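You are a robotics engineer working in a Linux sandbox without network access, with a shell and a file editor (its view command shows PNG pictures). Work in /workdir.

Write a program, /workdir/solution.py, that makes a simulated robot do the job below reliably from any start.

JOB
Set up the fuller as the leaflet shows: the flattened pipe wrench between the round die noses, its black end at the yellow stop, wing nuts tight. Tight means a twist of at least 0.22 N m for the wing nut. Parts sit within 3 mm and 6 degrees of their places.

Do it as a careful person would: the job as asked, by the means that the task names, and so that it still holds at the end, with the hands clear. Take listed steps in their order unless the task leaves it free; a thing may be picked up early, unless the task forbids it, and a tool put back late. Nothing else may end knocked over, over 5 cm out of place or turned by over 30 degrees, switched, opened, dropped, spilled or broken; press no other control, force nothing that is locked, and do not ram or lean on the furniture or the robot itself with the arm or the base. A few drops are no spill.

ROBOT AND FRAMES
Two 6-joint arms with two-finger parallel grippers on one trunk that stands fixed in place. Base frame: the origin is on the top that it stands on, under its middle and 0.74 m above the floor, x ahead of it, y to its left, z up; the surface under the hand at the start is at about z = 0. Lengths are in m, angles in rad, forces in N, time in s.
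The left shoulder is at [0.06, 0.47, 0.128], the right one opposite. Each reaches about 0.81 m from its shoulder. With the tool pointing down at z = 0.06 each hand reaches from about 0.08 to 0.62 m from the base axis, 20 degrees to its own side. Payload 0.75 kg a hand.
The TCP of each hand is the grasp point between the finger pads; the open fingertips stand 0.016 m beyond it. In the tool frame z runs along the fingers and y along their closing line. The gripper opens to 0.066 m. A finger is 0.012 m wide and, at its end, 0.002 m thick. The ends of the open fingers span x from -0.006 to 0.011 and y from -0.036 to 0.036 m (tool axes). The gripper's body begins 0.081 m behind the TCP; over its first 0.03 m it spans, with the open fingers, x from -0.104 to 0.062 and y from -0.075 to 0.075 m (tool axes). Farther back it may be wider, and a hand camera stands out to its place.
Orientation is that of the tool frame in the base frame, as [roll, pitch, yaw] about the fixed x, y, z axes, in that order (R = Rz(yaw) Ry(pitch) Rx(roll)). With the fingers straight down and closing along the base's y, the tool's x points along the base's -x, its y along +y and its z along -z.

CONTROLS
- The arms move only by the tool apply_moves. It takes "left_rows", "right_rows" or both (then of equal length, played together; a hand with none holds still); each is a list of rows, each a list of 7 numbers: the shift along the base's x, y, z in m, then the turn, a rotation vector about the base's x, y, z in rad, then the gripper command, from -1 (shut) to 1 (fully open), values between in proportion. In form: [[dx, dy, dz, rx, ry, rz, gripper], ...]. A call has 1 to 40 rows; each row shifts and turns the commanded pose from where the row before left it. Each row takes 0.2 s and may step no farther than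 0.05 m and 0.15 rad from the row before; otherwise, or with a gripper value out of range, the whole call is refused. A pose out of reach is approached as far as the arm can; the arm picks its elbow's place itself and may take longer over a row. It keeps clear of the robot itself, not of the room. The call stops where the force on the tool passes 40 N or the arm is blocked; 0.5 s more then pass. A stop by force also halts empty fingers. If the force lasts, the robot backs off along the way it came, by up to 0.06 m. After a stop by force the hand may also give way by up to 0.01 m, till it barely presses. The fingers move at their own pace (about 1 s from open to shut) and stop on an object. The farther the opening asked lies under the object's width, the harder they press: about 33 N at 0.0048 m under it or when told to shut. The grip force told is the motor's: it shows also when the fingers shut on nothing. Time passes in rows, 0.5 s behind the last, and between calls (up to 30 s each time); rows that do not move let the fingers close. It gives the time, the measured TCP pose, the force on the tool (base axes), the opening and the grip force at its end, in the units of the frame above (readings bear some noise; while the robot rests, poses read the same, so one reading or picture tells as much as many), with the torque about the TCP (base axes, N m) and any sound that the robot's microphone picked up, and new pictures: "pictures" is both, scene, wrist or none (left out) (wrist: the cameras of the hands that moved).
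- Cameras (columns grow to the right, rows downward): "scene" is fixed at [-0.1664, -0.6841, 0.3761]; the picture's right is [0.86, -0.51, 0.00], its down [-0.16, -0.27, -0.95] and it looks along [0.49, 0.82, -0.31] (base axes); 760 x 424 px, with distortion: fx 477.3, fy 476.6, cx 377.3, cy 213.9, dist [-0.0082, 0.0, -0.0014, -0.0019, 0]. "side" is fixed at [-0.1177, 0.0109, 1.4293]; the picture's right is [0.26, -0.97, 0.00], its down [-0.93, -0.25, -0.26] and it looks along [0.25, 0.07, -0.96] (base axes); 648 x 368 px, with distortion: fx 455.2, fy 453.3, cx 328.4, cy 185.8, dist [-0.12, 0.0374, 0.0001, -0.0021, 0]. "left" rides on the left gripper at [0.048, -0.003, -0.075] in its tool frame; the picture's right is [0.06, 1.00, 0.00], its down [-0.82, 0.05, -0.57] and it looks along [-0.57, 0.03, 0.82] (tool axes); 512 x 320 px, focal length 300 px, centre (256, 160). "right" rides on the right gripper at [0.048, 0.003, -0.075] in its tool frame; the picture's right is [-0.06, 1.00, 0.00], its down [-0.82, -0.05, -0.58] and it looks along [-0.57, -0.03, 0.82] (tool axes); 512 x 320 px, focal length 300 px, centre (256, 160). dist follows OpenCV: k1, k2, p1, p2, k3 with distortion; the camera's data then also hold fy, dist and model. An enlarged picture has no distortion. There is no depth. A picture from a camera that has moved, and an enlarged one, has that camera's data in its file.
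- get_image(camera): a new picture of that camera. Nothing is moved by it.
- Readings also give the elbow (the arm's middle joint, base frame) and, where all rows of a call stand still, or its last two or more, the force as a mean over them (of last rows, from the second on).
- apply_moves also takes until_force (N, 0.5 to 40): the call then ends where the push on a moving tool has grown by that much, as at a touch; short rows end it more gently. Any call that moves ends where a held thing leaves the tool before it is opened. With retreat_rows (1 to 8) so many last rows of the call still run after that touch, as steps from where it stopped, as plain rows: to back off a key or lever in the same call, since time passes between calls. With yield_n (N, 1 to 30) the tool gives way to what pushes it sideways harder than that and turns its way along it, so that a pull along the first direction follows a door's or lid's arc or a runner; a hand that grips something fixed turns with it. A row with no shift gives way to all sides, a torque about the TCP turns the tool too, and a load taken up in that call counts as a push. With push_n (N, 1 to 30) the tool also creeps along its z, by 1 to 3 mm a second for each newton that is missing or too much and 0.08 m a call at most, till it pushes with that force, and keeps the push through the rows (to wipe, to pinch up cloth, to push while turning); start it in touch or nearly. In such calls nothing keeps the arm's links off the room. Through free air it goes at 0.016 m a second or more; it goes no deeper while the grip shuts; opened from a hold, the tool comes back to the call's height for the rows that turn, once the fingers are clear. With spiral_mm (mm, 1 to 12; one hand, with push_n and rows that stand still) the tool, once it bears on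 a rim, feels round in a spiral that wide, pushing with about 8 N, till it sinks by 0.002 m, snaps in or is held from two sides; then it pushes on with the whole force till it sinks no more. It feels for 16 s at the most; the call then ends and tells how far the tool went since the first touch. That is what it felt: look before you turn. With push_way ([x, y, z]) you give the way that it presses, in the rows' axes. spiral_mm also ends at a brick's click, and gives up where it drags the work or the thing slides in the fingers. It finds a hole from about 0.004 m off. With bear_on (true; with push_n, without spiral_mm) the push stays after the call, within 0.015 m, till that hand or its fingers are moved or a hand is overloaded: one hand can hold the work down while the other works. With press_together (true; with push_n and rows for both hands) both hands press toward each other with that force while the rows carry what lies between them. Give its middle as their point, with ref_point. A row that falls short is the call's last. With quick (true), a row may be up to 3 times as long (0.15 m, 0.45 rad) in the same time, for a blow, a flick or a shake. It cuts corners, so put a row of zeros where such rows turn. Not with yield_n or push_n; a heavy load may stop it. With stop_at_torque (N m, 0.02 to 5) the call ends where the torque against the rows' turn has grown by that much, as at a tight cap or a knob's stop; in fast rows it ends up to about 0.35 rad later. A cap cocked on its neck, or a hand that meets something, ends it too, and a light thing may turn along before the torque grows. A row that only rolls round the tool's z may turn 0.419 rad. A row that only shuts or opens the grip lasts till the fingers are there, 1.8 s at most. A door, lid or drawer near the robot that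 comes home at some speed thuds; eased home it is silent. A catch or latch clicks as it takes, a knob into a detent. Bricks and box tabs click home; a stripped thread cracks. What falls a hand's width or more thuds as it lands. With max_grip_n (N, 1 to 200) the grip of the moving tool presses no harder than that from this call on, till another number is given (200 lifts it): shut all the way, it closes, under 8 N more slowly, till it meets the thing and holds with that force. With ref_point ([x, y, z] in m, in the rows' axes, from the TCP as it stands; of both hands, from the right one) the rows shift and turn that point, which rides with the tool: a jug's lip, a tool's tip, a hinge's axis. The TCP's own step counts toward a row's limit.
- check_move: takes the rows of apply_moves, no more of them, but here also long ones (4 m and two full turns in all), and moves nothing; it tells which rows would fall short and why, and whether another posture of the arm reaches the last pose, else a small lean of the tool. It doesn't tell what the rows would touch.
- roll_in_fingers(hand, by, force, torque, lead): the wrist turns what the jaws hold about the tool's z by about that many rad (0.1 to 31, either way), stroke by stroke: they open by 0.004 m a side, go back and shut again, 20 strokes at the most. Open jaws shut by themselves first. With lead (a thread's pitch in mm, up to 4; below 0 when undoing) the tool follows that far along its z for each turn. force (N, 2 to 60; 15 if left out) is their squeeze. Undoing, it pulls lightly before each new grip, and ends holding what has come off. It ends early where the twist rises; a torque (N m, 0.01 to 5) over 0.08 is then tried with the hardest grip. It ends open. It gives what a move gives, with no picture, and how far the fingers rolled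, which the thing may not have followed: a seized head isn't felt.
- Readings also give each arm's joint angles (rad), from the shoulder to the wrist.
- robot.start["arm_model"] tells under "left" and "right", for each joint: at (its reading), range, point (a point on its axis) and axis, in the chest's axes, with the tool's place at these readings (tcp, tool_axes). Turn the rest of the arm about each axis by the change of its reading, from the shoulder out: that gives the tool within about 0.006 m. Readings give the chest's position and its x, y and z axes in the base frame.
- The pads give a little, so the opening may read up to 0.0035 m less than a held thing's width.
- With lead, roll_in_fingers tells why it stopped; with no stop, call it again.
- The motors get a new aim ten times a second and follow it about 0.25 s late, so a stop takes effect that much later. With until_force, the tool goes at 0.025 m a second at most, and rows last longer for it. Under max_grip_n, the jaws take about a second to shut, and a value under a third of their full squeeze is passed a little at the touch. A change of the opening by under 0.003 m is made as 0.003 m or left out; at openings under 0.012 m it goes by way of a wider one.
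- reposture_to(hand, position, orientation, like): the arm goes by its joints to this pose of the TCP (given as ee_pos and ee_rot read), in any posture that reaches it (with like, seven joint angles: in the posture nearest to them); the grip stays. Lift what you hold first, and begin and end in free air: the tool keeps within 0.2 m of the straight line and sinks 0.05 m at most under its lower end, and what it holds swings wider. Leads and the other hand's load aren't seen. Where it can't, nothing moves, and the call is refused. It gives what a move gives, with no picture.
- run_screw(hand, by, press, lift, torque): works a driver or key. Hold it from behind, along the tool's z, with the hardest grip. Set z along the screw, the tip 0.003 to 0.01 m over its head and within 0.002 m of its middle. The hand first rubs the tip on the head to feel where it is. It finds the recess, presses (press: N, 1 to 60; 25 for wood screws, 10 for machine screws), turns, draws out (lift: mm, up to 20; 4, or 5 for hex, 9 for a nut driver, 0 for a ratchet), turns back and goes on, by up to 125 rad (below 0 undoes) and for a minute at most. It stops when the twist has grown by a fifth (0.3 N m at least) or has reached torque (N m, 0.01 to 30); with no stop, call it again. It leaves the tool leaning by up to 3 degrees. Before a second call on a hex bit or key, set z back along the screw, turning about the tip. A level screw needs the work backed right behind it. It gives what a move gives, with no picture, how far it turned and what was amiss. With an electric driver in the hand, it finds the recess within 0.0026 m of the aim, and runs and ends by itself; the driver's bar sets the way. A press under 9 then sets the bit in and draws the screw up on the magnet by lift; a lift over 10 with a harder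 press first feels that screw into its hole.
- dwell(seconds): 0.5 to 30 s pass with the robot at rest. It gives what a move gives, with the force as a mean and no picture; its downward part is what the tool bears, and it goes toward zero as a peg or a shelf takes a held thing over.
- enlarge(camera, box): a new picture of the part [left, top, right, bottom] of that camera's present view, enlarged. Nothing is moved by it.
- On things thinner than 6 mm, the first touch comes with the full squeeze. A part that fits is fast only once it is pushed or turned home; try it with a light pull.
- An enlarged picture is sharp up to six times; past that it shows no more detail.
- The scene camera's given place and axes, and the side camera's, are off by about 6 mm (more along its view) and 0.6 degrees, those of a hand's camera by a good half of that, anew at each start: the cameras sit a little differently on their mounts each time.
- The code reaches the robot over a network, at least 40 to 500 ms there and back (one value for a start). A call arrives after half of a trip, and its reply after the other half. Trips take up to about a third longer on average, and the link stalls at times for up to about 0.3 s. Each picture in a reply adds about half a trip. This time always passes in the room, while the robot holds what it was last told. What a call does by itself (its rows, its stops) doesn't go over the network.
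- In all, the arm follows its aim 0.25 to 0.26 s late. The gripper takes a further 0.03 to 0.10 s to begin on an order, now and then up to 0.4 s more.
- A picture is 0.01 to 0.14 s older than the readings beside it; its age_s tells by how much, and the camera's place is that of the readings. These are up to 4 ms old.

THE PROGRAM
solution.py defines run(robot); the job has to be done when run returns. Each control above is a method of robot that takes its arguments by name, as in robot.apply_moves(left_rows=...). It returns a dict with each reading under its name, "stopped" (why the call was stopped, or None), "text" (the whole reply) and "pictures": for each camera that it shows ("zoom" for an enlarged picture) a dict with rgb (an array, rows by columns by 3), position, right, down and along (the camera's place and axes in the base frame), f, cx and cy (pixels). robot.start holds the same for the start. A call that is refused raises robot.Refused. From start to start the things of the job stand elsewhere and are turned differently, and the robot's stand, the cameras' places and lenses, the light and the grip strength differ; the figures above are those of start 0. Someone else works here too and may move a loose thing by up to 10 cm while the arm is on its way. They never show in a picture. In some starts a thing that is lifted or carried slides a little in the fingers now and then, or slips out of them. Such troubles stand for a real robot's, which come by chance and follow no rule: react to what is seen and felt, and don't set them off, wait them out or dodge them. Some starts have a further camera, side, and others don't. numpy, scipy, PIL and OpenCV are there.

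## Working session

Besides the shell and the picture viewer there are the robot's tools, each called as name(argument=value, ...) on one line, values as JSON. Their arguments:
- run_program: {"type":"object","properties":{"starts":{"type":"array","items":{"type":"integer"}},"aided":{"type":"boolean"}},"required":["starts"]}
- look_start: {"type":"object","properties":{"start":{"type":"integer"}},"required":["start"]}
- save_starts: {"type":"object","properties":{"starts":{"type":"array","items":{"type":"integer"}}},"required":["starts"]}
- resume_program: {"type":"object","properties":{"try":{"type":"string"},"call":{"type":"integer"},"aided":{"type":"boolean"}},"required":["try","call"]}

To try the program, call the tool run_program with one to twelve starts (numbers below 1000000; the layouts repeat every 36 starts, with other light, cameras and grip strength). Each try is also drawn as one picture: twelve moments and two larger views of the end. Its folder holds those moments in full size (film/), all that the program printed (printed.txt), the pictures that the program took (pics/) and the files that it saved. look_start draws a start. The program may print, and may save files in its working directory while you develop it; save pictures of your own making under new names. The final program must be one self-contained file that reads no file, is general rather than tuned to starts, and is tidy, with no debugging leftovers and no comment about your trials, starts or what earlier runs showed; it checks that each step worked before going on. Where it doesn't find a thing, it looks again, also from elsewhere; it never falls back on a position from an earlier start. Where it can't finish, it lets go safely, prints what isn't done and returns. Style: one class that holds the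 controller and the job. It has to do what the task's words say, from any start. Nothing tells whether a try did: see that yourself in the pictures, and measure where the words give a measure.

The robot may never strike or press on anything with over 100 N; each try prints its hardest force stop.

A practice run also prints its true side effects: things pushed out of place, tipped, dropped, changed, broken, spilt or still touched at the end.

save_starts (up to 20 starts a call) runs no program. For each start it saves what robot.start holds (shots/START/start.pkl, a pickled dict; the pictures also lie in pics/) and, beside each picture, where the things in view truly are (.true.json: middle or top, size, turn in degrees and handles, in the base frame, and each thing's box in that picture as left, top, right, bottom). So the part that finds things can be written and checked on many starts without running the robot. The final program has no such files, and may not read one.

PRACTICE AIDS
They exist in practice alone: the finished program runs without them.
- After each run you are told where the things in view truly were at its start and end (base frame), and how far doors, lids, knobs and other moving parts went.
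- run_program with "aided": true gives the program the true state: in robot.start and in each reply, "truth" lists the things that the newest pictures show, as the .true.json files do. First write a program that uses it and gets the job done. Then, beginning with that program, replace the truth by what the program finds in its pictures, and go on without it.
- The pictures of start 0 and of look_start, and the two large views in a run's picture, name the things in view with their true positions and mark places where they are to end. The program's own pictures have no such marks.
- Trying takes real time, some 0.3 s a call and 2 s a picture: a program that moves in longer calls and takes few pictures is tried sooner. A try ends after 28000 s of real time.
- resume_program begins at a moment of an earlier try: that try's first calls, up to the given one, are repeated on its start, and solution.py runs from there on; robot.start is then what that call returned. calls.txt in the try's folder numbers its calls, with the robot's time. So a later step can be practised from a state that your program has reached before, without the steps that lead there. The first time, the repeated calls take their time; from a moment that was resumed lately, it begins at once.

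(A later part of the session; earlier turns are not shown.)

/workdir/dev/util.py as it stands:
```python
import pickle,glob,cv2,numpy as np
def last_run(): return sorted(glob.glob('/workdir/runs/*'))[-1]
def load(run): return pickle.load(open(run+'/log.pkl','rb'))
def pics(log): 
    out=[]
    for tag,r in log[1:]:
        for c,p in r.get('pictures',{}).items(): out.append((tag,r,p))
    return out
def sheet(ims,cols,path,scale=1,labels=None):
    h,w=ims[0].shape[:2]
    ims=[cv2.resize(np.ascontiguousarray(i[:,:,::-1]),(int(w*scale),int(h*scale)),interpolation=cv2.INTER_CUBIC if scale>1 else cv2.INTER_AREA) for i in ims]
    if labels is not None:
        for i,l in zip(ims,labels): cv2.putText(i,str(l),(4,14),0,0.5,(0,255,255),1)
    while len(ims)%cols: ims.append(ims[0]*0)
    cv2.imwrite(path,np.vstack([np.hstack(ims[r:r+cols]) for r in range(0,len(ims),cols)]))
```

```bash
cd /workdir && cat dev/hooks.py dev/build.py dev/v.py; cat /tmp/n102.py; ls dev runs | head -100 | tr '\n' ' '; df -h /workdir | tail -1
```

```text
# ---- development hooks
import pickle, traceback, time, os
np.set_printoptions(linewidth=200, suppress=True, precision=1)
class Recorder:
    def __init__(self, robot):
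        self.r, self.start, self.Refused, self.n = robot, robot.start, robot.Refused, 0
        self.log = [("start", {}, self.bare(robot.start))]
    def bare(self, reply):
        return {k: ({c: {a: b for a, b in p.items() if a != "rgb"} for c, p in v.items()} if k == "pictures" else v) for k, v in reply.items()}
    def __getattr__(self, name):
        def call(**kw):
            self.n += 1
            if self.n > globals().get("MAX_CALLS", 800) or self.log[-1][2].get("t", 0) - self.start["t"] > globals().get("MAX_TIME", 1500):
                print("DEV LIMIT"); raise KeyboardInterrupt
            reply = getattr(self.r, name)(**kw)
            self.log.append((name, kw, self.bare(reply)))
            return reply
        return call
def _trace(self, *words):
    with open("trace.txt", "a") as f:
        print("%d %.0fs" % (getattr(self.robot, "n", 0), self.now["t"]), *(("%.2f" % w) if isinstance(w, (float, np.floating)) else w for w in words), file=f)
def _snap(self, view, label, model, frame, others, score, step):
    self.trace("  " + label, float(score), step * 1e3)
    im = np.clip(255 * (np.clip(view.rgb, 0, 9) * np.array([.72, .6, .44])) ** 0.7, 0, 255).astype(np.uint8)[:, :, ::-1].copy()
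    for u in outline(view, model, frame, others).pixels:
        cv2.circle(im, (int(u[0] * 16), int(u[1] * 16)), 8, (255, 0, 255), -1, cv2.LINE_AA, 4)
    cv2.putText(im, "%d %s %.2f" % (self.robot.n, label, score), (4, 312), 0, 0.55, (0, 255, 255), 1)
    cv2.imwrite("s%04d_%s.jpg" % (self.robot.n, label.replace(" ", "_")), im, [1, 88])
def _checkpoint(self, label):
    self.trace("CHECKPOINT", label)
    pickle.dump({k: v for k, v in vars(self).items() if k not in ("robot", "views", "now")}, open("c%04d.pkl" % self.robot.n, "wb"))
GL = []
import copy, sys
STATES = {}
_look = Fitter.look
def _look2(F, hand):
    v = _look(F, hand)
    STATES[F.robot.n] = dict(errors=F.errors.copy(), doubt=F.doubt.copy(), things=[{k: copy.copy(x) for k, x in vars(t).items() if k in ('frame', 'floor', 'seat', 'leeway', 'tight', 'last')} for t in F.things],
        hands=[dict(grasp=h.grasp, held=h.held and [p is h.held for p in F.parts].index(True), pinch=getattr(h, 'pinch', 0), roll_play=getattr(h, 'roll_play', 1), joints=h.joints, opening=h.opening) for h in F.hands],
        by=sys._getframe(1).f_code.co_name)
    return v
Fitter.look = _look2
Fitter.glide_log = lambda self, hand, stations, aims, touching: GL.append((hand.name, stations[0], stations[-2], stations[-1], hand.slack.copy(), aims[0], aims[-1], hand.joints, touching, hand.held and hand.held.name, len(aims)))
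Fitter.trace, Fitter.snap, Fitter.checkpoint = _trace, _snap, _checkpoint
def resumed(rec):
    F = Fitter.__new__(Fitter); vars(F).update(pickle.load(open(RESUME, "rb"))); F.robot, F.now = rec, rec.start
    return F
def run(robot):
    rec = Recorder(robot); F = resumed(rec) if "RESUME" in globals() else Fitter(rec); t0 = time.process_time()
    try:
        EXPERIMENT(F) if "EXPERIMENT" in globals() else F.work()
    except KeyboardInterrupt:
        pass
    except Exception:
        F.trace(traceback.format_exc()); print("CRASH", traceback.format_exc()[-300:])
    F.trace("END cpu", time.process_time() - t0)
    pickle.dump(GL, open("glides.pkl", "wb")); pickle.dump(STATES, open("states.pkl", "wb"))
    pickle.dump(rec.log, open("log.pkl", "wb"))
import glob,sys,re
src=''.join(open(f).read() for f in sorted(glob.glob('/workdir/src/*.py')))
if 'final' in sys.argv:
    src=''.join(l for l in src.splitlines(True) if not l.rstrip().endswith('# dev'))
else:
    src+=open('/workdir/dev/hooks.py').read()
    for extra in sys.argv[1:]: src+='\n'+open(extra).read()
compile(src,'solution.py','exec'); open('/workdir/solution.py','w').write(src); print(len(src.splitlines()),'lines')
import sys,time; sys.path.insert(0,'/workdir/dev')
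from util import *
for f in('a_geometry','b_models','c_vision'): exec(compile(open(f'/workdir/src/{f}.py').read(),f,'exec'))
def tool_of(r,h): return pose(r[h+'_ee_pos'],Rotation.from_euler('xyz',r[h+'_ee_rot']).as_matrix())
def hand_pics(L,h): return [(tag,r,r['pictures'][h] if h in r['pictures'] else r['pictures']['zoom']) for tag,r in L[1:] if h in r.get('pictures',{}) or ('zoom' in r.get('pictures',{}) and r.get('hand')==h and tag[0]=='Z')]
def draw(view,items,sc=1,others=()):
    im=np.clip(255*(np.clip(view.rgb,0,9)*np.array([.72,.6,.44]))**0.8,0,255).astype(np.uint8); im=cv2.resize(im,None,fx=sc,fy=sc,interpolation=cv2.INTER_CUBIC)
    for m,T in items:
        for u in (outline(view,m,T,others).pixels+.5)*sc-.5: cv2.circle(im,(int(u[0]*16),int(u[1]*16)),8,(255,0,255),-1,cv2.LINE_AA,4)
    return im
def setup(L,h):
    P=[x for x in hand_pics(L,h) if x[2]['f']<301 and x[1][h+'_width']>0.064]
    m0=inverse(tool_of(P[0][1],h))@camera_of(P[0][2]); m=fit_mount([p for _,_,p in P[:6]],m0,0.066)
    px=np.vstack([p['rgb'][:90:3,::3].reshape(-1,3) for _,_,p in P[:9]]).astype(float); k=(px[:,0]>px[:,2]*1.08)
    return m0,m,table_colour([p for _,_,p in P[:9]])
_src=''.join(open(f).read() for f in sorted(glob.glob('/workdir/src/[d-y]*.py'))); open('/tmp/rest_src.py','w').write(_src); exec(compile(_src,'/tmp/rest_src.py','exec'))
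def truth_frames(st):
    out=[]
    for t in st['truth']:
        n=t['name']; k={'die guide':('guide',90),'stock rest':('rest',90),'flattened pipe wrench':('wrench',-90),'spacer sleeve':('sleeve',0),'wing nut':('nut',0),'short round-nosed die':('short',90),'long round-nosed die':('long',90),'leaflet':('leaflet',90)}.get(n)
        if k is None: continue
        T=pose([*t['centre'][:2],0.004 if k[0] in('short','long') else 0],turn(Z*(t['yaw']+k[1])*DEG))
        if k[0]=='wrench': T=T@pose([0,-0.011,0])
        out.append((k[0],T))
        if k[0]=='short': out.append(('rack',pose([t['centre'][0]+.035,t['centre'][1]-.04,0])))
    return out
def calibrated(d):
    L=load(d); st=L[0][1]; F=Fitter(Record(start=st)); V=[]
    t=[t for t in st['truth'] if t['name'].startswith('short round')][0]['centre']; F.base.frame=pose([t[0]+.031,t[1]+.28,0])
    for hand in F.hands:
        m0,hand.mount,hand.table=setup(L,hand.name)
        for tag,r,p in hand_pics(L,hand.name):
            V.append(F.view(hand,p,backward(hand.arm,tool_of(r,hand.name)),r[hand.name+'_width'])); V[-1].tag=tag
    for rnd in(0,1):
        F.doubt=np.diag(ALL_ERRORS**2); n=0
        for v in V:
            F.forget(v.hand,9); v.frame=F.tool(v.hand,v.joints)@v.hand.mount
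            if coverage(v,F.base.model,F.base.frame)[1]>.3 and (rnd or v.tag=='survey'): n+=F.anchor(v,reach=0 if rnd else 45)
    for v in V: F.forget(v.hand,9); v.frame=F.tool(v.hand,v.joints)@v.hand.mount
    return F,V,truth_frames(st)
def pic_at(d,n,h=None):
    """The picture of call n of a run, and its reply."""
    d=d if d.startswith('/') else '/workdir/runs/'+d
    L=load(d); r=L[n][2]; h=h or [c for c in r['pictures']][0]
    k=sum(h in x[2].get('pictures',{}) for x in L[:n]); p=dict(r['pictures'][h])
    p['rgb']=cv2.imread(sorted(glob.glob('%s/pics/*_%s.png'%(d,h)))[k])[:,:,::-1]
    return h,p,r
def state_at(d,n):
    d=d if d.startswith('/') else '/workdir/runs/'+d
    c=[c for c in sorted(glob.glob(d+'/c*.pkl')) if int(c[-8:-4])<=n][-1]
    F=Fitter.__new__(Fitter); vars(F).update(pickle.load(open(c,'rb'))); return F
def view_at(d,n,F=None):
    F=F or state_at(d,n); h,p,r=pic_at(d,n); hand=[x for x in F.hands if x.name==h][0]; F.now=r
    hand.joints=backward(hand.arm,tool_of(r,h)); v=F.view(hand,p,hand.joints,r[h+'_width']); v.raw=p['rgb']; return F,v
_C={}
def exact(d,n):
    """The state and the view at the look of call n."""
    import copy
    d=d if d.startswith('/') else '/workdir/runs/'+d
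    if d not in _C: _C.clear(); _C[d]=(pickle.load(open(d+'/states.pkl','rb')),state_at(d,9999),load(d),{h:sorted(glob.glob('%s/pics/*_%s.png'%(d,h))) for h in('left','right')})
    S,F,L,files=_C[d]; s=copy.deepcopy(S[n]); F.errors,F.doubt=s['errors'],s['doubt']; F.snap=F.trace=lambda *a:None
    for t,x in zip(F.things,s['things']): vars(t).update(x)
    for h,x in zip(F.hands,s['hands']): vars(h).update(x); h.held=None if x['held'] is None else F.parts[x['held']]
    r=F.now=L[n][2]; h=list(r['pictures'])[0]; hand=F.hands[h=='right']; p=dict(r['pictures'][h])
    p['rgb']=cv2.imread(files[h][sum(h in x[2].get('pictures',{}) for x in L[:n])])[:,:,::-1]
    v=F.view(hand,p,hand.joints,r[h+'_width']); v.raw=p['rgb']; v.by=s['by']; return F,v
def looks(d): return {n:s['by'] for n,s in pickle.load(open('/workdir/runs/'+d+'/states.pkl','rb')).items()}
exec(open('/workdir/dev/v.py').read())
np.set_printoptions(linewidth=200, suppress=True, precision=2)
d='025_start102'; V=[exact(d,n)[1] for n in (503,506,515,518,460)]; F,_=exact(d,506); nut=[p for p in F.parts if p.name=='wing nut' and p.goal is None][0]; kind=nut.kind; ot=F.others(nut)
def settle(model, frame, views, others):
    prior = spread_of([8*MM]*2, 5*MM, [15*DEG]*3); sup=[]
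    for view in views * 2:
        found = fit(view, model, frame, frame, prior, (6,4,3,2), others); frame = found.frame; sup.append(found.support)
        prior = np.linalg.inv(np.linalg.inv(prior + found.seen) + np.diag(np.r_[[1.5*MM]*3, [1.5*DEG]*3]**2))
    return frame,np.array(sup[len(views):])
k=np.arange(60); zz=1-2*(k+.5)/60; downs=np.c_[np.sqrt(1-zz**2)*np.cos(k*2.39996),np.sqrt(1-zz**2)*np.sin(k*2.39996),zz]; downs=downs[downs[:,1]>=0]
t=time.time(); view=V[1]; key=np.array([.3,.237,.01]); middle=project(view,carry(inverse(view.frame),key)); G=[]
for dn in downs:
    ly=stance(kind.model,dn)
    for yaw in np.arange(0,360,20)*DEG:
        fr=spun(Z*yaw)@ly; kk=carry(fr,kind.key); fr=nudged(fr,on_level(view,middle[None],kk[2])[0]-kk); G+=slide(view,kind.model,fr,12,ot)
G.sort(key=lambda g:-g[0]); print(len(G),time.time()-t)
R=[]
for sc,fr in G[:14]:
    f,s=settle(kind.model,fr,V[1::-1],ot); R.append((s.mean(),sc,f)); print('%.2f'%sc,s,f[:3,3]*1e3,f[2,:3],'%.1f'%(lowest(kind.model,f)*1e3))
print(time.time()-t)
f=max(R,key=lambda r:r[0])[2]; ims=[]
for v in V[:4]:
    g=F.rate(v,kind.model,f,ot,lowest(kind.model,f)); print(g.score); c=project(v,carry(inverse(v.frame),f[:3,3])).astype(int)*5; im=draw(v,[(kind.model,g.frame)],5,ot); ims.append(im[max(c[1]-170,0):max(c[1]-170,0)+340,c[0]-170:c[0]+170])
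cv2.imwrite('/tmp/s.jpg',np.hstack(ims)[:,:,::-1])
dev: P.json basefit.py build.py calib.py calls.py e1.py e2.py e3.py e4.py e5.py e6.py exp_base.py fing.pkl fing.py hooks.py kin.py layouts.py models0.py replay.py sheet.py slips.py t_anchor.py t_cmd.py t_col.py t_find.py t_find2.py t_fric.py t_keep.py t_plan.py t_wr.py tr.sh util.py v.py x_id.py x_keep.py x_keep2.py x_nut1.py x_nut2.py x_nut3.py x_nut4.py x_nut5.py x_sl.py x_wr.py  runs: 008_start0 008_start11 008_start2 008_start20 008_start22 008_start27 008_start30 008_start32 008_start34 008_start5 008_start7 008_start8 009_start25 009_start3 009_start5 010_start25 010_start29 010_start3 010_start5 011_start29 011_start3 012_start3 013_start29 013_start3 014_start2 014_start20 014_start25 014_start5 015_start5 016_start5 017_start5 018_start5 019_start5 020_start5 021_start0 021_start1 021_start2 021_start20 021_start25 021_start29 021_start4 021_start5 022_start1 022_start2 022_start20 022_start25 022_start4 022_start5 023_start2 023_start25 023_start5 024_start36 024_start37 024_start38 /dev/vda        252G  5.3G   76G   7% /
```

```bash
cd /workdir && cat dev/t_plan.py dev/layouts.py dev/x_sl.py | head -120
```

```text
exec(open('/workdir/dev/v.py').read())
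import json
NM={'guide':'guide','stock rest':'rest','wrench':'wrench','sleeve':'sleeve','wing nut':'nut','short die':'short','long die':'long'}
def truth_of(s):
    T={}
    for f in glob.glob(f'/workdir/shots/{s}/pics/*.true.json'):
        d=json.load(open(f)); d=d if isinstance(d,list) else d.get('things',d.get('truth'))
        for t in d: T[(t['name'],round(t['centre'][0],2),round(t['centre'][1],2))]=t
    return truth_frames({'truth':list(T.values())})
F0=None
for s in sys.argv[1:]:
    st=pickle.load(open(f'/workdir/shots/{s}/start.pkl','rb')); F=Fitter(Record(start=st)); TR=truth_of(s); t0=time.time()
    used=set()
    for p in F.parts:
        for i,(n,T) in enumerate(TR):
            if n==NM[p.name] and i not in used: p.frame=T; used.add(i); break
    D=dict(TR)
    if 'short' not in D and 'long' in D: D['short']=pose(D['long'][:3,3]+[-.07,.08,0]); D['rack']=pose(D['long'][:3,3]*[1,1,0]+[-.035,.04,0])
    if 'rack' not in D: print(s,'no rack'); continue
    F.rack.frame=D['rack']; F.base.frame=pose(D['short'][:3,3]*[1,1,0]+[.031,.28,0]); F.leaflet.frame=D.get('leaflet')
    for p in F.parts:
        if p.name in RACK_SLOTS: p.frame=F.rack.frame@RACK_SLOTS[p.name]
    out=[]; F.allowed=lambda *a:True
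    for name,kind in F.kinds.items():
        goals=list(kind.goals); parts=[p for p in F.parts if p.name==name and p.frame is not None]
        if len(parts)<len(goals): out.append(name[:5]+':unseen')
        n=0
        while parts and n<6:
            n+=1
            L=[(leg,p,i) for p in parts for i,g in enumerate(goals) for leg in F.plan(p,F.pickings(p,F.obstacles(p)),g,True)]
            if not L: out.append(name[:5]+':NONE'); break
            leg,p,i=min(L,key=lambda x:x[0].cost); p.frame=leg.end.frame
            tl=np.degrees(np.arccos(-(leg.start.frame@leg.grasp.frame)[2,2].clip(-1,1)))
            if leg.cost>(2.5 if leg.goal is not None else 0): out.append('%s:%s%s%.0f/%.0f(%.1f)'%(name[:5]+(' lean%d'%leg.start.lean if leg.start.lean else ''),leg.hand.name[0],'>' if leg.goal is not None else '~',tl,leg.grasp.width*1e3,leg.cost))
            if leg.goal is not None: goals.pop(i); parts=[q for q in parts if q is not p]; p.leeway=3
    print(s,'%.0fs'%(time.time()-t0),' '.join(out),flush=True)
exec(open('/workdir/dev/v.py').read())
import json
NM={'guide':'guide','stock rest':'rest','wrench':'wrench','sleeve':'sleeve','wing nut':'nut','short die':'short','long die':'long'}
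def truth_of(s):
    T={}
    for f in glob.glob(f'/workdir/shots/{s}/pics/*.true.json'):
        d=json.load(open(f)); d=d if isinstance(d,list) else d.get('things',d.get('truth'))
        for t in d: T[(t['name'],round(t['centre'][0],2),round(t['centre'][1],2))]=t
    return truth_frames({'truth':list(T.values())})
def layout(s,F=None):
    st=pickle.load(open(f'/workdir/shots/{s}/start.pkl','rb')); F=Fitter(Record(start=st)); TR=truth_of(s); used=set()
    for p in F.parts:
        for i,(n,T) in enumerate(TR):
            if n==NM[p.name] and i not in used: p.frame=T; used.add(i); break
    D=dict(TR)
    if 'short' not in D and 'long' in D: D['short']=pose(D['long'][:3,3]+[-.07,.08,0]); D['rack']=pose(D['long'][:3,3]*[1,1,0]+[-.035,.04,0])
    if 'rack' not in D: return None
    F.rack.frame=D['rack']; F.base.frame=pose(D['short'][:3,3]*[1,1,0]+[.031,.28,0]); F.leaflet.frame=D.get('leaflet')
    for p in F.parts:
        if p.name in RACK_SLOTS: p.frame=F.rack.frame@RACK_SLOTS[p.name]; p.floor=0.004
    F.trace=F.snap=lambda *a:None
    return F
if __name__=='__main__':
  for s in range(36):
    F=layout(s)
    if F is None: print(s,'no rack'); continue
    out=[]
    for p in F.parts:
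        if p.frame is None: out.append(p.name+' unseen'); continue
        c=carry(p.frame,[0.025*(p.name=='wrench'),0,0]); side=np.sign(c[1]); d=c[:2]-(.06,.47*side); r=length(d); w=np.degrees(np.arctan2(-side*d[1],d[0]))
        yaw=np.degrees(np.arctan2(p.frame[1,0],p.frame[0,0])-np.arctan2(d[1],d[0]))
        if r<0.215 or w>74: out.append('%s r%.0f w%.0f%s'%(p.name,r*1e3,w,' rel%.0f'%((yaw+180)%360-180) if p.name in('wrench','guide') else ''))
    print(s,'B',(F.base.frame[:2,3]*1e3).round().astype(int).tolist(),'; '.join(out))
def EXPERIMENT(F):
    h=F.hands[1]; F.trace=lambda *a:None
    F.travel=lambda hand,end: F.glide(hand,[end])
    F.park(F.hands[0]); F.glide(h,[F.joints_for(h,pose((0.15,-0.25,0.2),DOWN))])
    ob=F.obstacles(); out=[]; rng=np.random.default_rng(1); n=0
    for place in ((-0.06,-0.34),(-0.008,-0.321)):
        k=0
        for it in range(200000):
            yaw,tilt,roll,z=rng.uniform(0,360),rng.uniform(30,85),rng.choice([0,180])+rng.uniform(-35,35),rng.uniform(.036,.05)
            axes=turn(Z*yaw*DEG)@DOWN@turn(Y*tilt*DEG)@turn(Z*roll*DEG); T=pose(np.r_[place,z]-axes@PAD,axes); q=F.joints_for(h,T)
            if abs(q[0])>1.45 or (q[1:]<h.arm.limits[1:,0]).any() or (q[1:]>h.arm.limits[1:,1]+[0,.2,0,0,0]).any(): continue
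            room=clearance(T,0.04,ob)
            if room<0: continue
            ok=F.allowed(h,[F.lifted(h,q,0.2,0.55),q]); out.append((place,yaw,tilt,roll,z,q,room,ok,F.robot.log[-1][2]['text'][:200],T)); k+=1
            if k>=(350 if place[0]<-.05 else 150): break
    pickle.dump(out,open('keep.pkl','wb'))
```

```bash
cd /workdir && cp -r src /tmp/src_bak5 && grep -B1 "not where it was" runs/02[1-5]_*/trace.txt | grep sight | sed 's/runs\///; s/trace.txt-//' | cut -c1-130; echo; python3 dev/layouts.py | cut -c1-110; grep -n -B3 "stopped" runs/025_start90/trace.txt | cut -c1-170
```

```text
021_start0/231 400s   sight sleeve p0.55 0.24 [-1.5 -0.2  0.2  0.  -0.3 -0. ]
021_start2/143 273s   sight wrench p0.29 0.18 [-0.7  4.9  0.5  3.2  0.4 -1.7]
021_start2/152 287s   sight wrench p0.28 0.16 [ -2.    6.5   0.5  -1.8   1.  -13.9]
021_start2/161 302s   sight wrench p0.31 0.17 [ -2.2   6.2   0.3   0.   -0.8 -16. ]
021_start2/170 317s   sight wrench p0.33 0.19 [-1.1  6.3  0.2 -3.1  1.8  8.3]
021_start2/179 332s   sight wrench p0.46 0.24 [-1.5  4.3  0.6 -5.5  0.8 -5.6]
021_start2/188 346s   sight wrench p0.28 0.16 [-1.9  5.9  0.4 -3.2  1.  -7.9]
021_start20/215 383s   sight guide p0.00 0.00 [ 3.4 11.3  0.4  0.1  0.  -8.1]
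021_start20/283 495s   sight wing nut p0.28 0.14 [ 0.1  0.2 -0.   3.8 -1.4 -1.3]
021_start20/295 514s   sight wing nut p0.46 0.23 [-0.1 -0.   0.1 -0.1 -4.6 -4.1]
021_start20/306 557s   sight wing nut p0.45 0.25 [ 0.1 -0.   0.4  0.8 -2.1 -1.4]
021_start20/317 600s   sight wing nut p0.41 0.22 [-0.1  0.3 -0.1  0.  -3.2 -3.8]
021_start20/342 695s   sight wing nut p0.26 0.06 [  4.8  -7.3  -0.6  -0.3   0.2 -83.1]
021_start20/363 761s   sight wing nut p0.31 0.16 [-0.1 -0.4 -0.2  5.7 -1.  -2.4]
021_start20/381 820s   sight wing nut p0.24 0.13 [ 0.   0.1  0.3  1.2 -2.5  0.5]
021_start20/393 865s   sight wing nut p0.43 0.23 [-0.4  0.4  0.6  0.3 -1.9 -1.4]
021_start20/413 923s   sight wing nut p0.16 0.06 [ 5.1 -0.5  1.2  4.6  0.2 -4.1]
021_start20/430 982s   sight wing nut p0.42 0.21 [-0.1 -0.7 -0.1 -2.1  3.3  2.2]
021_start25/364 697s   sight wing nut p0.01 0.00 [17.6  3.1 -0.6  0.2  0.7 -5. ]
021_start4/255 371s   sight wing nut p0.01 0.00 [20.8 17.4  0.1 -0.1  0.1  3.9]
022_start20/37 82s   sight wrench p0.19 0.02 [-1.8  6.4  2.1 -0.1 -1.8  1.5]
023_start25/37 76s   sight wrench p0.02 0.00 [  6.8 -11.    1.5  -1.7  -0.9  17.4]
024_start36/180 300s   sight sleeve p0.65 0.29 [-0.  -1.3 -0.1  0.4  3.9 -1. ]
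024_start36/369 653s   sight wing nut p0.29 0.13 [-0.1 -0.4  0.4  0.1 -1.9 -2.9]
024_start40/164 254s   sight wrench p0.47 0.22 [ 0.7 -0.   0.4  6.1  2.6  7.4]
024_start40/333 519s   sight wing nut p0.02 0.01 [ 8.6  7.3 -0.4 -0.  -0.2 -9.4]
024_start41/246 374s   sight wing nut p0.58 0.25 [-0.1 -0.4  0.2 -1.3  0.9 -6.9]
024_start41/275 450s   sight wing nut p0.58 0.25 [-0.1 -0.2  0.2 -1.8 -0.3 -4.3]
024_start41/334 588s   sight wing nut p0.41 0.20 [ 0.4 -0.4 -0.8  0.9 -2.7  1.4]
024_start42/250 392s   sight wing nut p0.19 0.10 [-0.3  0.1 -0.5 -1.2  1.2  2.1]
024_start42/263 412s   sight wing nut p0.50 0.25 [ 0.7 -0.2  0.2  1.9 -1.6  2.7]
024_start42/282 464s   sight wing nut p0.40 0.19 [ 0.2  0.6  0.3 -0.8  0.9  0.9]
024_start42/302 514s   sight wing nut p0.19 0.09 [ 0.2 -0.3 -0.5 -1.6 -4.5 -3.1]
024_start42/315 557s   sight wing nut p0.49 0.25 [ 0.2  0.2  0.2  2.6 -2.9  5.6]
024_start42/445 823s   sight wing nut p0.35 0.16 [-0.2  0.1 -0.3  1.2  0.9  1.3]
024_start42/455 835s   sight wing nut p0.52 0.28 [ 0.2 -0.2  0.2  1.9 -1.4  3.8]
024_start42/469 854s   sight wing nut p0.36 0.17 [-0.3  0.3 -0.7  0.6  3.1  1.9]
024_start42/479 874s   sight wing nut p0.51 0.26 [ 0.1 -0.6  0.1  1.  -1.  -1.9]
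024_start46/330 554s   sight wing nut p0.52 0.25 [-0.3 -0.3  0.4 -0.7 -0.4 -2.9]
025_start102/499 1018s   sight wing nut p0.48 0.15 [ 0.8 -0.2 -0.5  1.8  0.4 37.3]
025_start102/511 1066s   sight wing nut p0.47 0.15 [ 0.3 -1.  -0.4  1.4  1.1 39.9]
025_start102/523 1121s   sight wing nut p0.46 0.14 [ 1.  -0.9 -0.3  1.8  0.7 58. ]
025_start102/535 1173s   sight wing nut p0.78 0.22 [ -0.3   0.8  -0.1  -0.4  -0.4 -88.3]
025_start102/547 1223s   sight wing nut p0.78 0.23 [  0.    0.7   0.   -1.1  -0.4 -35.8]
025_start102/559 1272s   sight wing nut p0.77 0.27 [ 0.2 -0.   0.1 -0.  -1.2 -0.7]
025_start102/571 1324s   sight wing nut p0.46 0.14 [ -0.   -0.4   0.1   0.   -0.4 -17.6]
025_start102/583 1375s   sight wing nut p0.79 0.28 [ -1.5   1.4   0.1   0.8  -1.2 -87.9]
025_start83/285 291s   sight sleeve p0.49 0.29 [ 2.8 -2.2  0.1  0.9  1.5  5.6]
025_start84/561 856s   sight wing nut p0.44 0.23 [ -1.6  -0.6  -1.2  -1.    0.6 -24.1]
025_start84/574 912s   sight wing nut p0.44 0.23 [ -0.8  -0.6   0.7  -1.3   1.3 -24.9]
025_start84/587 968s   sight wing nut p0.44 0.23 [ -0.6  -0.4   0.7  -1.    0.4 -20. ]
025_start84/640 1136s   sight wing nut p0.42 0.23 [  0.   -0.3   0.   -0.5   0.3 -11.7]
025_start84/649 1180s   sight wing nut p0.45 0.24 [  0.1  -0.6   0.5   0.3   0.4 -11.5]
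025_start84/658 1224s   sight wing nut p0.44 0.24 [  0.3  -0.8   0.4   0.1  -0.  -21.5]
025_start90/280 461s   sight sleeve p0.42 0.07 [ 3.  24.9 -0.   0.   0.1 27.9]
025_start90/298 517s   sight sleeve p0.79 0.29 [ -8.6 -10.7   0.2  -0.6   0.1 -71.2]
025_start90/449 852s   sight sleeve p0.89 0.25 [-20.3   4.3   0.1   0.   -0.1   2.1]
025_start90/555 1066s   sight sleeve p0.33 0.06 [15.6 17.4 -0.1 -0.   0.2  5.2]
025_start90/663 1284s   sight sleeve p0.14 0.03 [ 17.7  17.    0.1   0.   -0.3 -19.9]

0 B [331, 130] sleeve r407 w85; wing nut r383 w76; wing nut r223 w83
1 B [281, -20] wrench r170 w78 rel-107; sleeve r175 w-12; wing nut r182 w83
2 B [331, -70] sleeve r152 w64; wing nut r135 w5
3 B [281, -20] stock rest r447 w77; wrench r253 w86 rel17; sleeve r177 w133; wing nut r198 w79
4 B [331, 30] wrench r377 w86 rel86; wing nut r376 w77
5 B [281, -20] stock rest r250 w89; wing nut r203 w66; wing nut r150 w52
6 B [331, -20] sleeve r429 w83
7 B [331, -70] stock rest r444 w80; wrench r193 w50 rel-150; sleeve r386 w77; wing nut r169 w53
8 B [331, 80] wrench r135 w1 rel-111; sleeve r452 w83; wing nut r346 w83
9 B [331, -20] sleeve r154 w-1; guide r382 w77 rel54; wing nut r319 w77; wing nut r186 w72
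10 B [281, 80] stock rest r340 w83; wing nut r283 w83; wing nut r199 w68
11 B [331, 30] wrench r159 w33 rel-91; sleeve r185 w65; wing nut r353 w79
12 B [331, -70] wrench r315 w79 rel108; sleeve r349 w89; wing nut r210 w84; wing nut r153 w45
13 B [331, -20] sleeve r141 w57; guide r426 w79 rel90; wing nut r233 w81; wing nut r194 w30
14 B [331, 80] sleeve r407 w82; sleeve r257 w84; wing nut r325 w78
15 B [331, 80] wrench r205 w-3 rel-163; wing nut r402 w80
16 B [281, 30] sleeve r370 w78; guide r192 w81 rel158; wing nut r234 w88
17 B [331, 130] guide r268 w83 rel-62; wing nut r427 w87; wing nut r346 w78
18 B [281, -20] stock rest r355 w98; wrench r157 w64 rel-119; sleeve r164 w115; wing nut r227 w75; wing nut r1
19 B [331, 30] guide r427 w78 rel-142
20 B [331, 30] wrench r196 w15 rel179; wing nut r289 w79; wing nut r202 w46
21 B [281, -20] wrench r192 w48 rel85; sleeve r300 w75; sleeve r168 w-3; guide r344 w91 rel-170; wing nut r244
22 B [331, 30] stock rest r456 w83; wing nut r307 w76
23 B [281, 80] sleeve r375 w76; guide r315 w92 rel-94; wing nut r399 w87; wing nut r306 w88
24 B [331, 30] stock rest r475 w80; sleeve r273 w80; wing nut r159 w45
25 B [331, 30] sleeve r130 w-0; wing nut r274 w84; wing nut r180 w64
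26 B [331, 30] sleeve r149 w68; wing nut r209 w76
27 B [281, -20] wrench r164 w64 rel75; sleeve r260 w75; sleeve r450 w74; wing nut r231 w88; wing nut r136 w80
28 B [331, 30] wrench r162 w29 rel-119; wing nut r163 w71
29 B [331, 30] guide r384 w78 rel71; wing nut r292 w78; wing nut r188 w66
30 B [281, 80] guide r232 w115 rel-165; wing nut r314 w91
31 B [331, 30] stock rest r419 w77; wrench r199 w53 rel75; sleeve r225 w85
32 B [331, 30] wing nut r141 w60
33 B [331, 30] sleeve r390 w75; sleeve r163 w84
34 B [331, 30] stock rest r457 w76; wrench r200 w14 rel-147; sleeve r390 w81
35 B [331, 30] sleeve r244 w82; guide r180 w49 rel0; wing nut r156 w60
22-111 204s hover [ 0.8  1.6 20.1  2.9  6.6  1.1]
23-114 208s lower [ 0.3 -1.   9.2  6.4 -6.2  1.2] [ 0.1 -0.3  2. ]
24-115 209s lower [ 0.9  1.3  9.3 16.3 -7.4  0. ] [1.3 2.  7.8]
25:116 213s stopped stopped in row 5 (right hand): it sank and bears again, or is held from two sides; the commanded pose is now the measured one
--
172-449 852s   sight sleeve p0.89 0.25 [-20.3   4.3   0.1   0.   -0.1   2.1]
173-449 852s SETBACK it is not where it was
174-450 853s CHECKPOINT sleeve
175:452 855s stopped stopped in row 6 (left hand): the force on the tool passed its limit at 42 N (the readings are from after the stop); the commanded pose is now the me
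176:454 857s stopped stopped in row 4 (left hand): the force on the tool passed its limit at 44 N (the readings are from after the stop); the commanded pose is now the me
```

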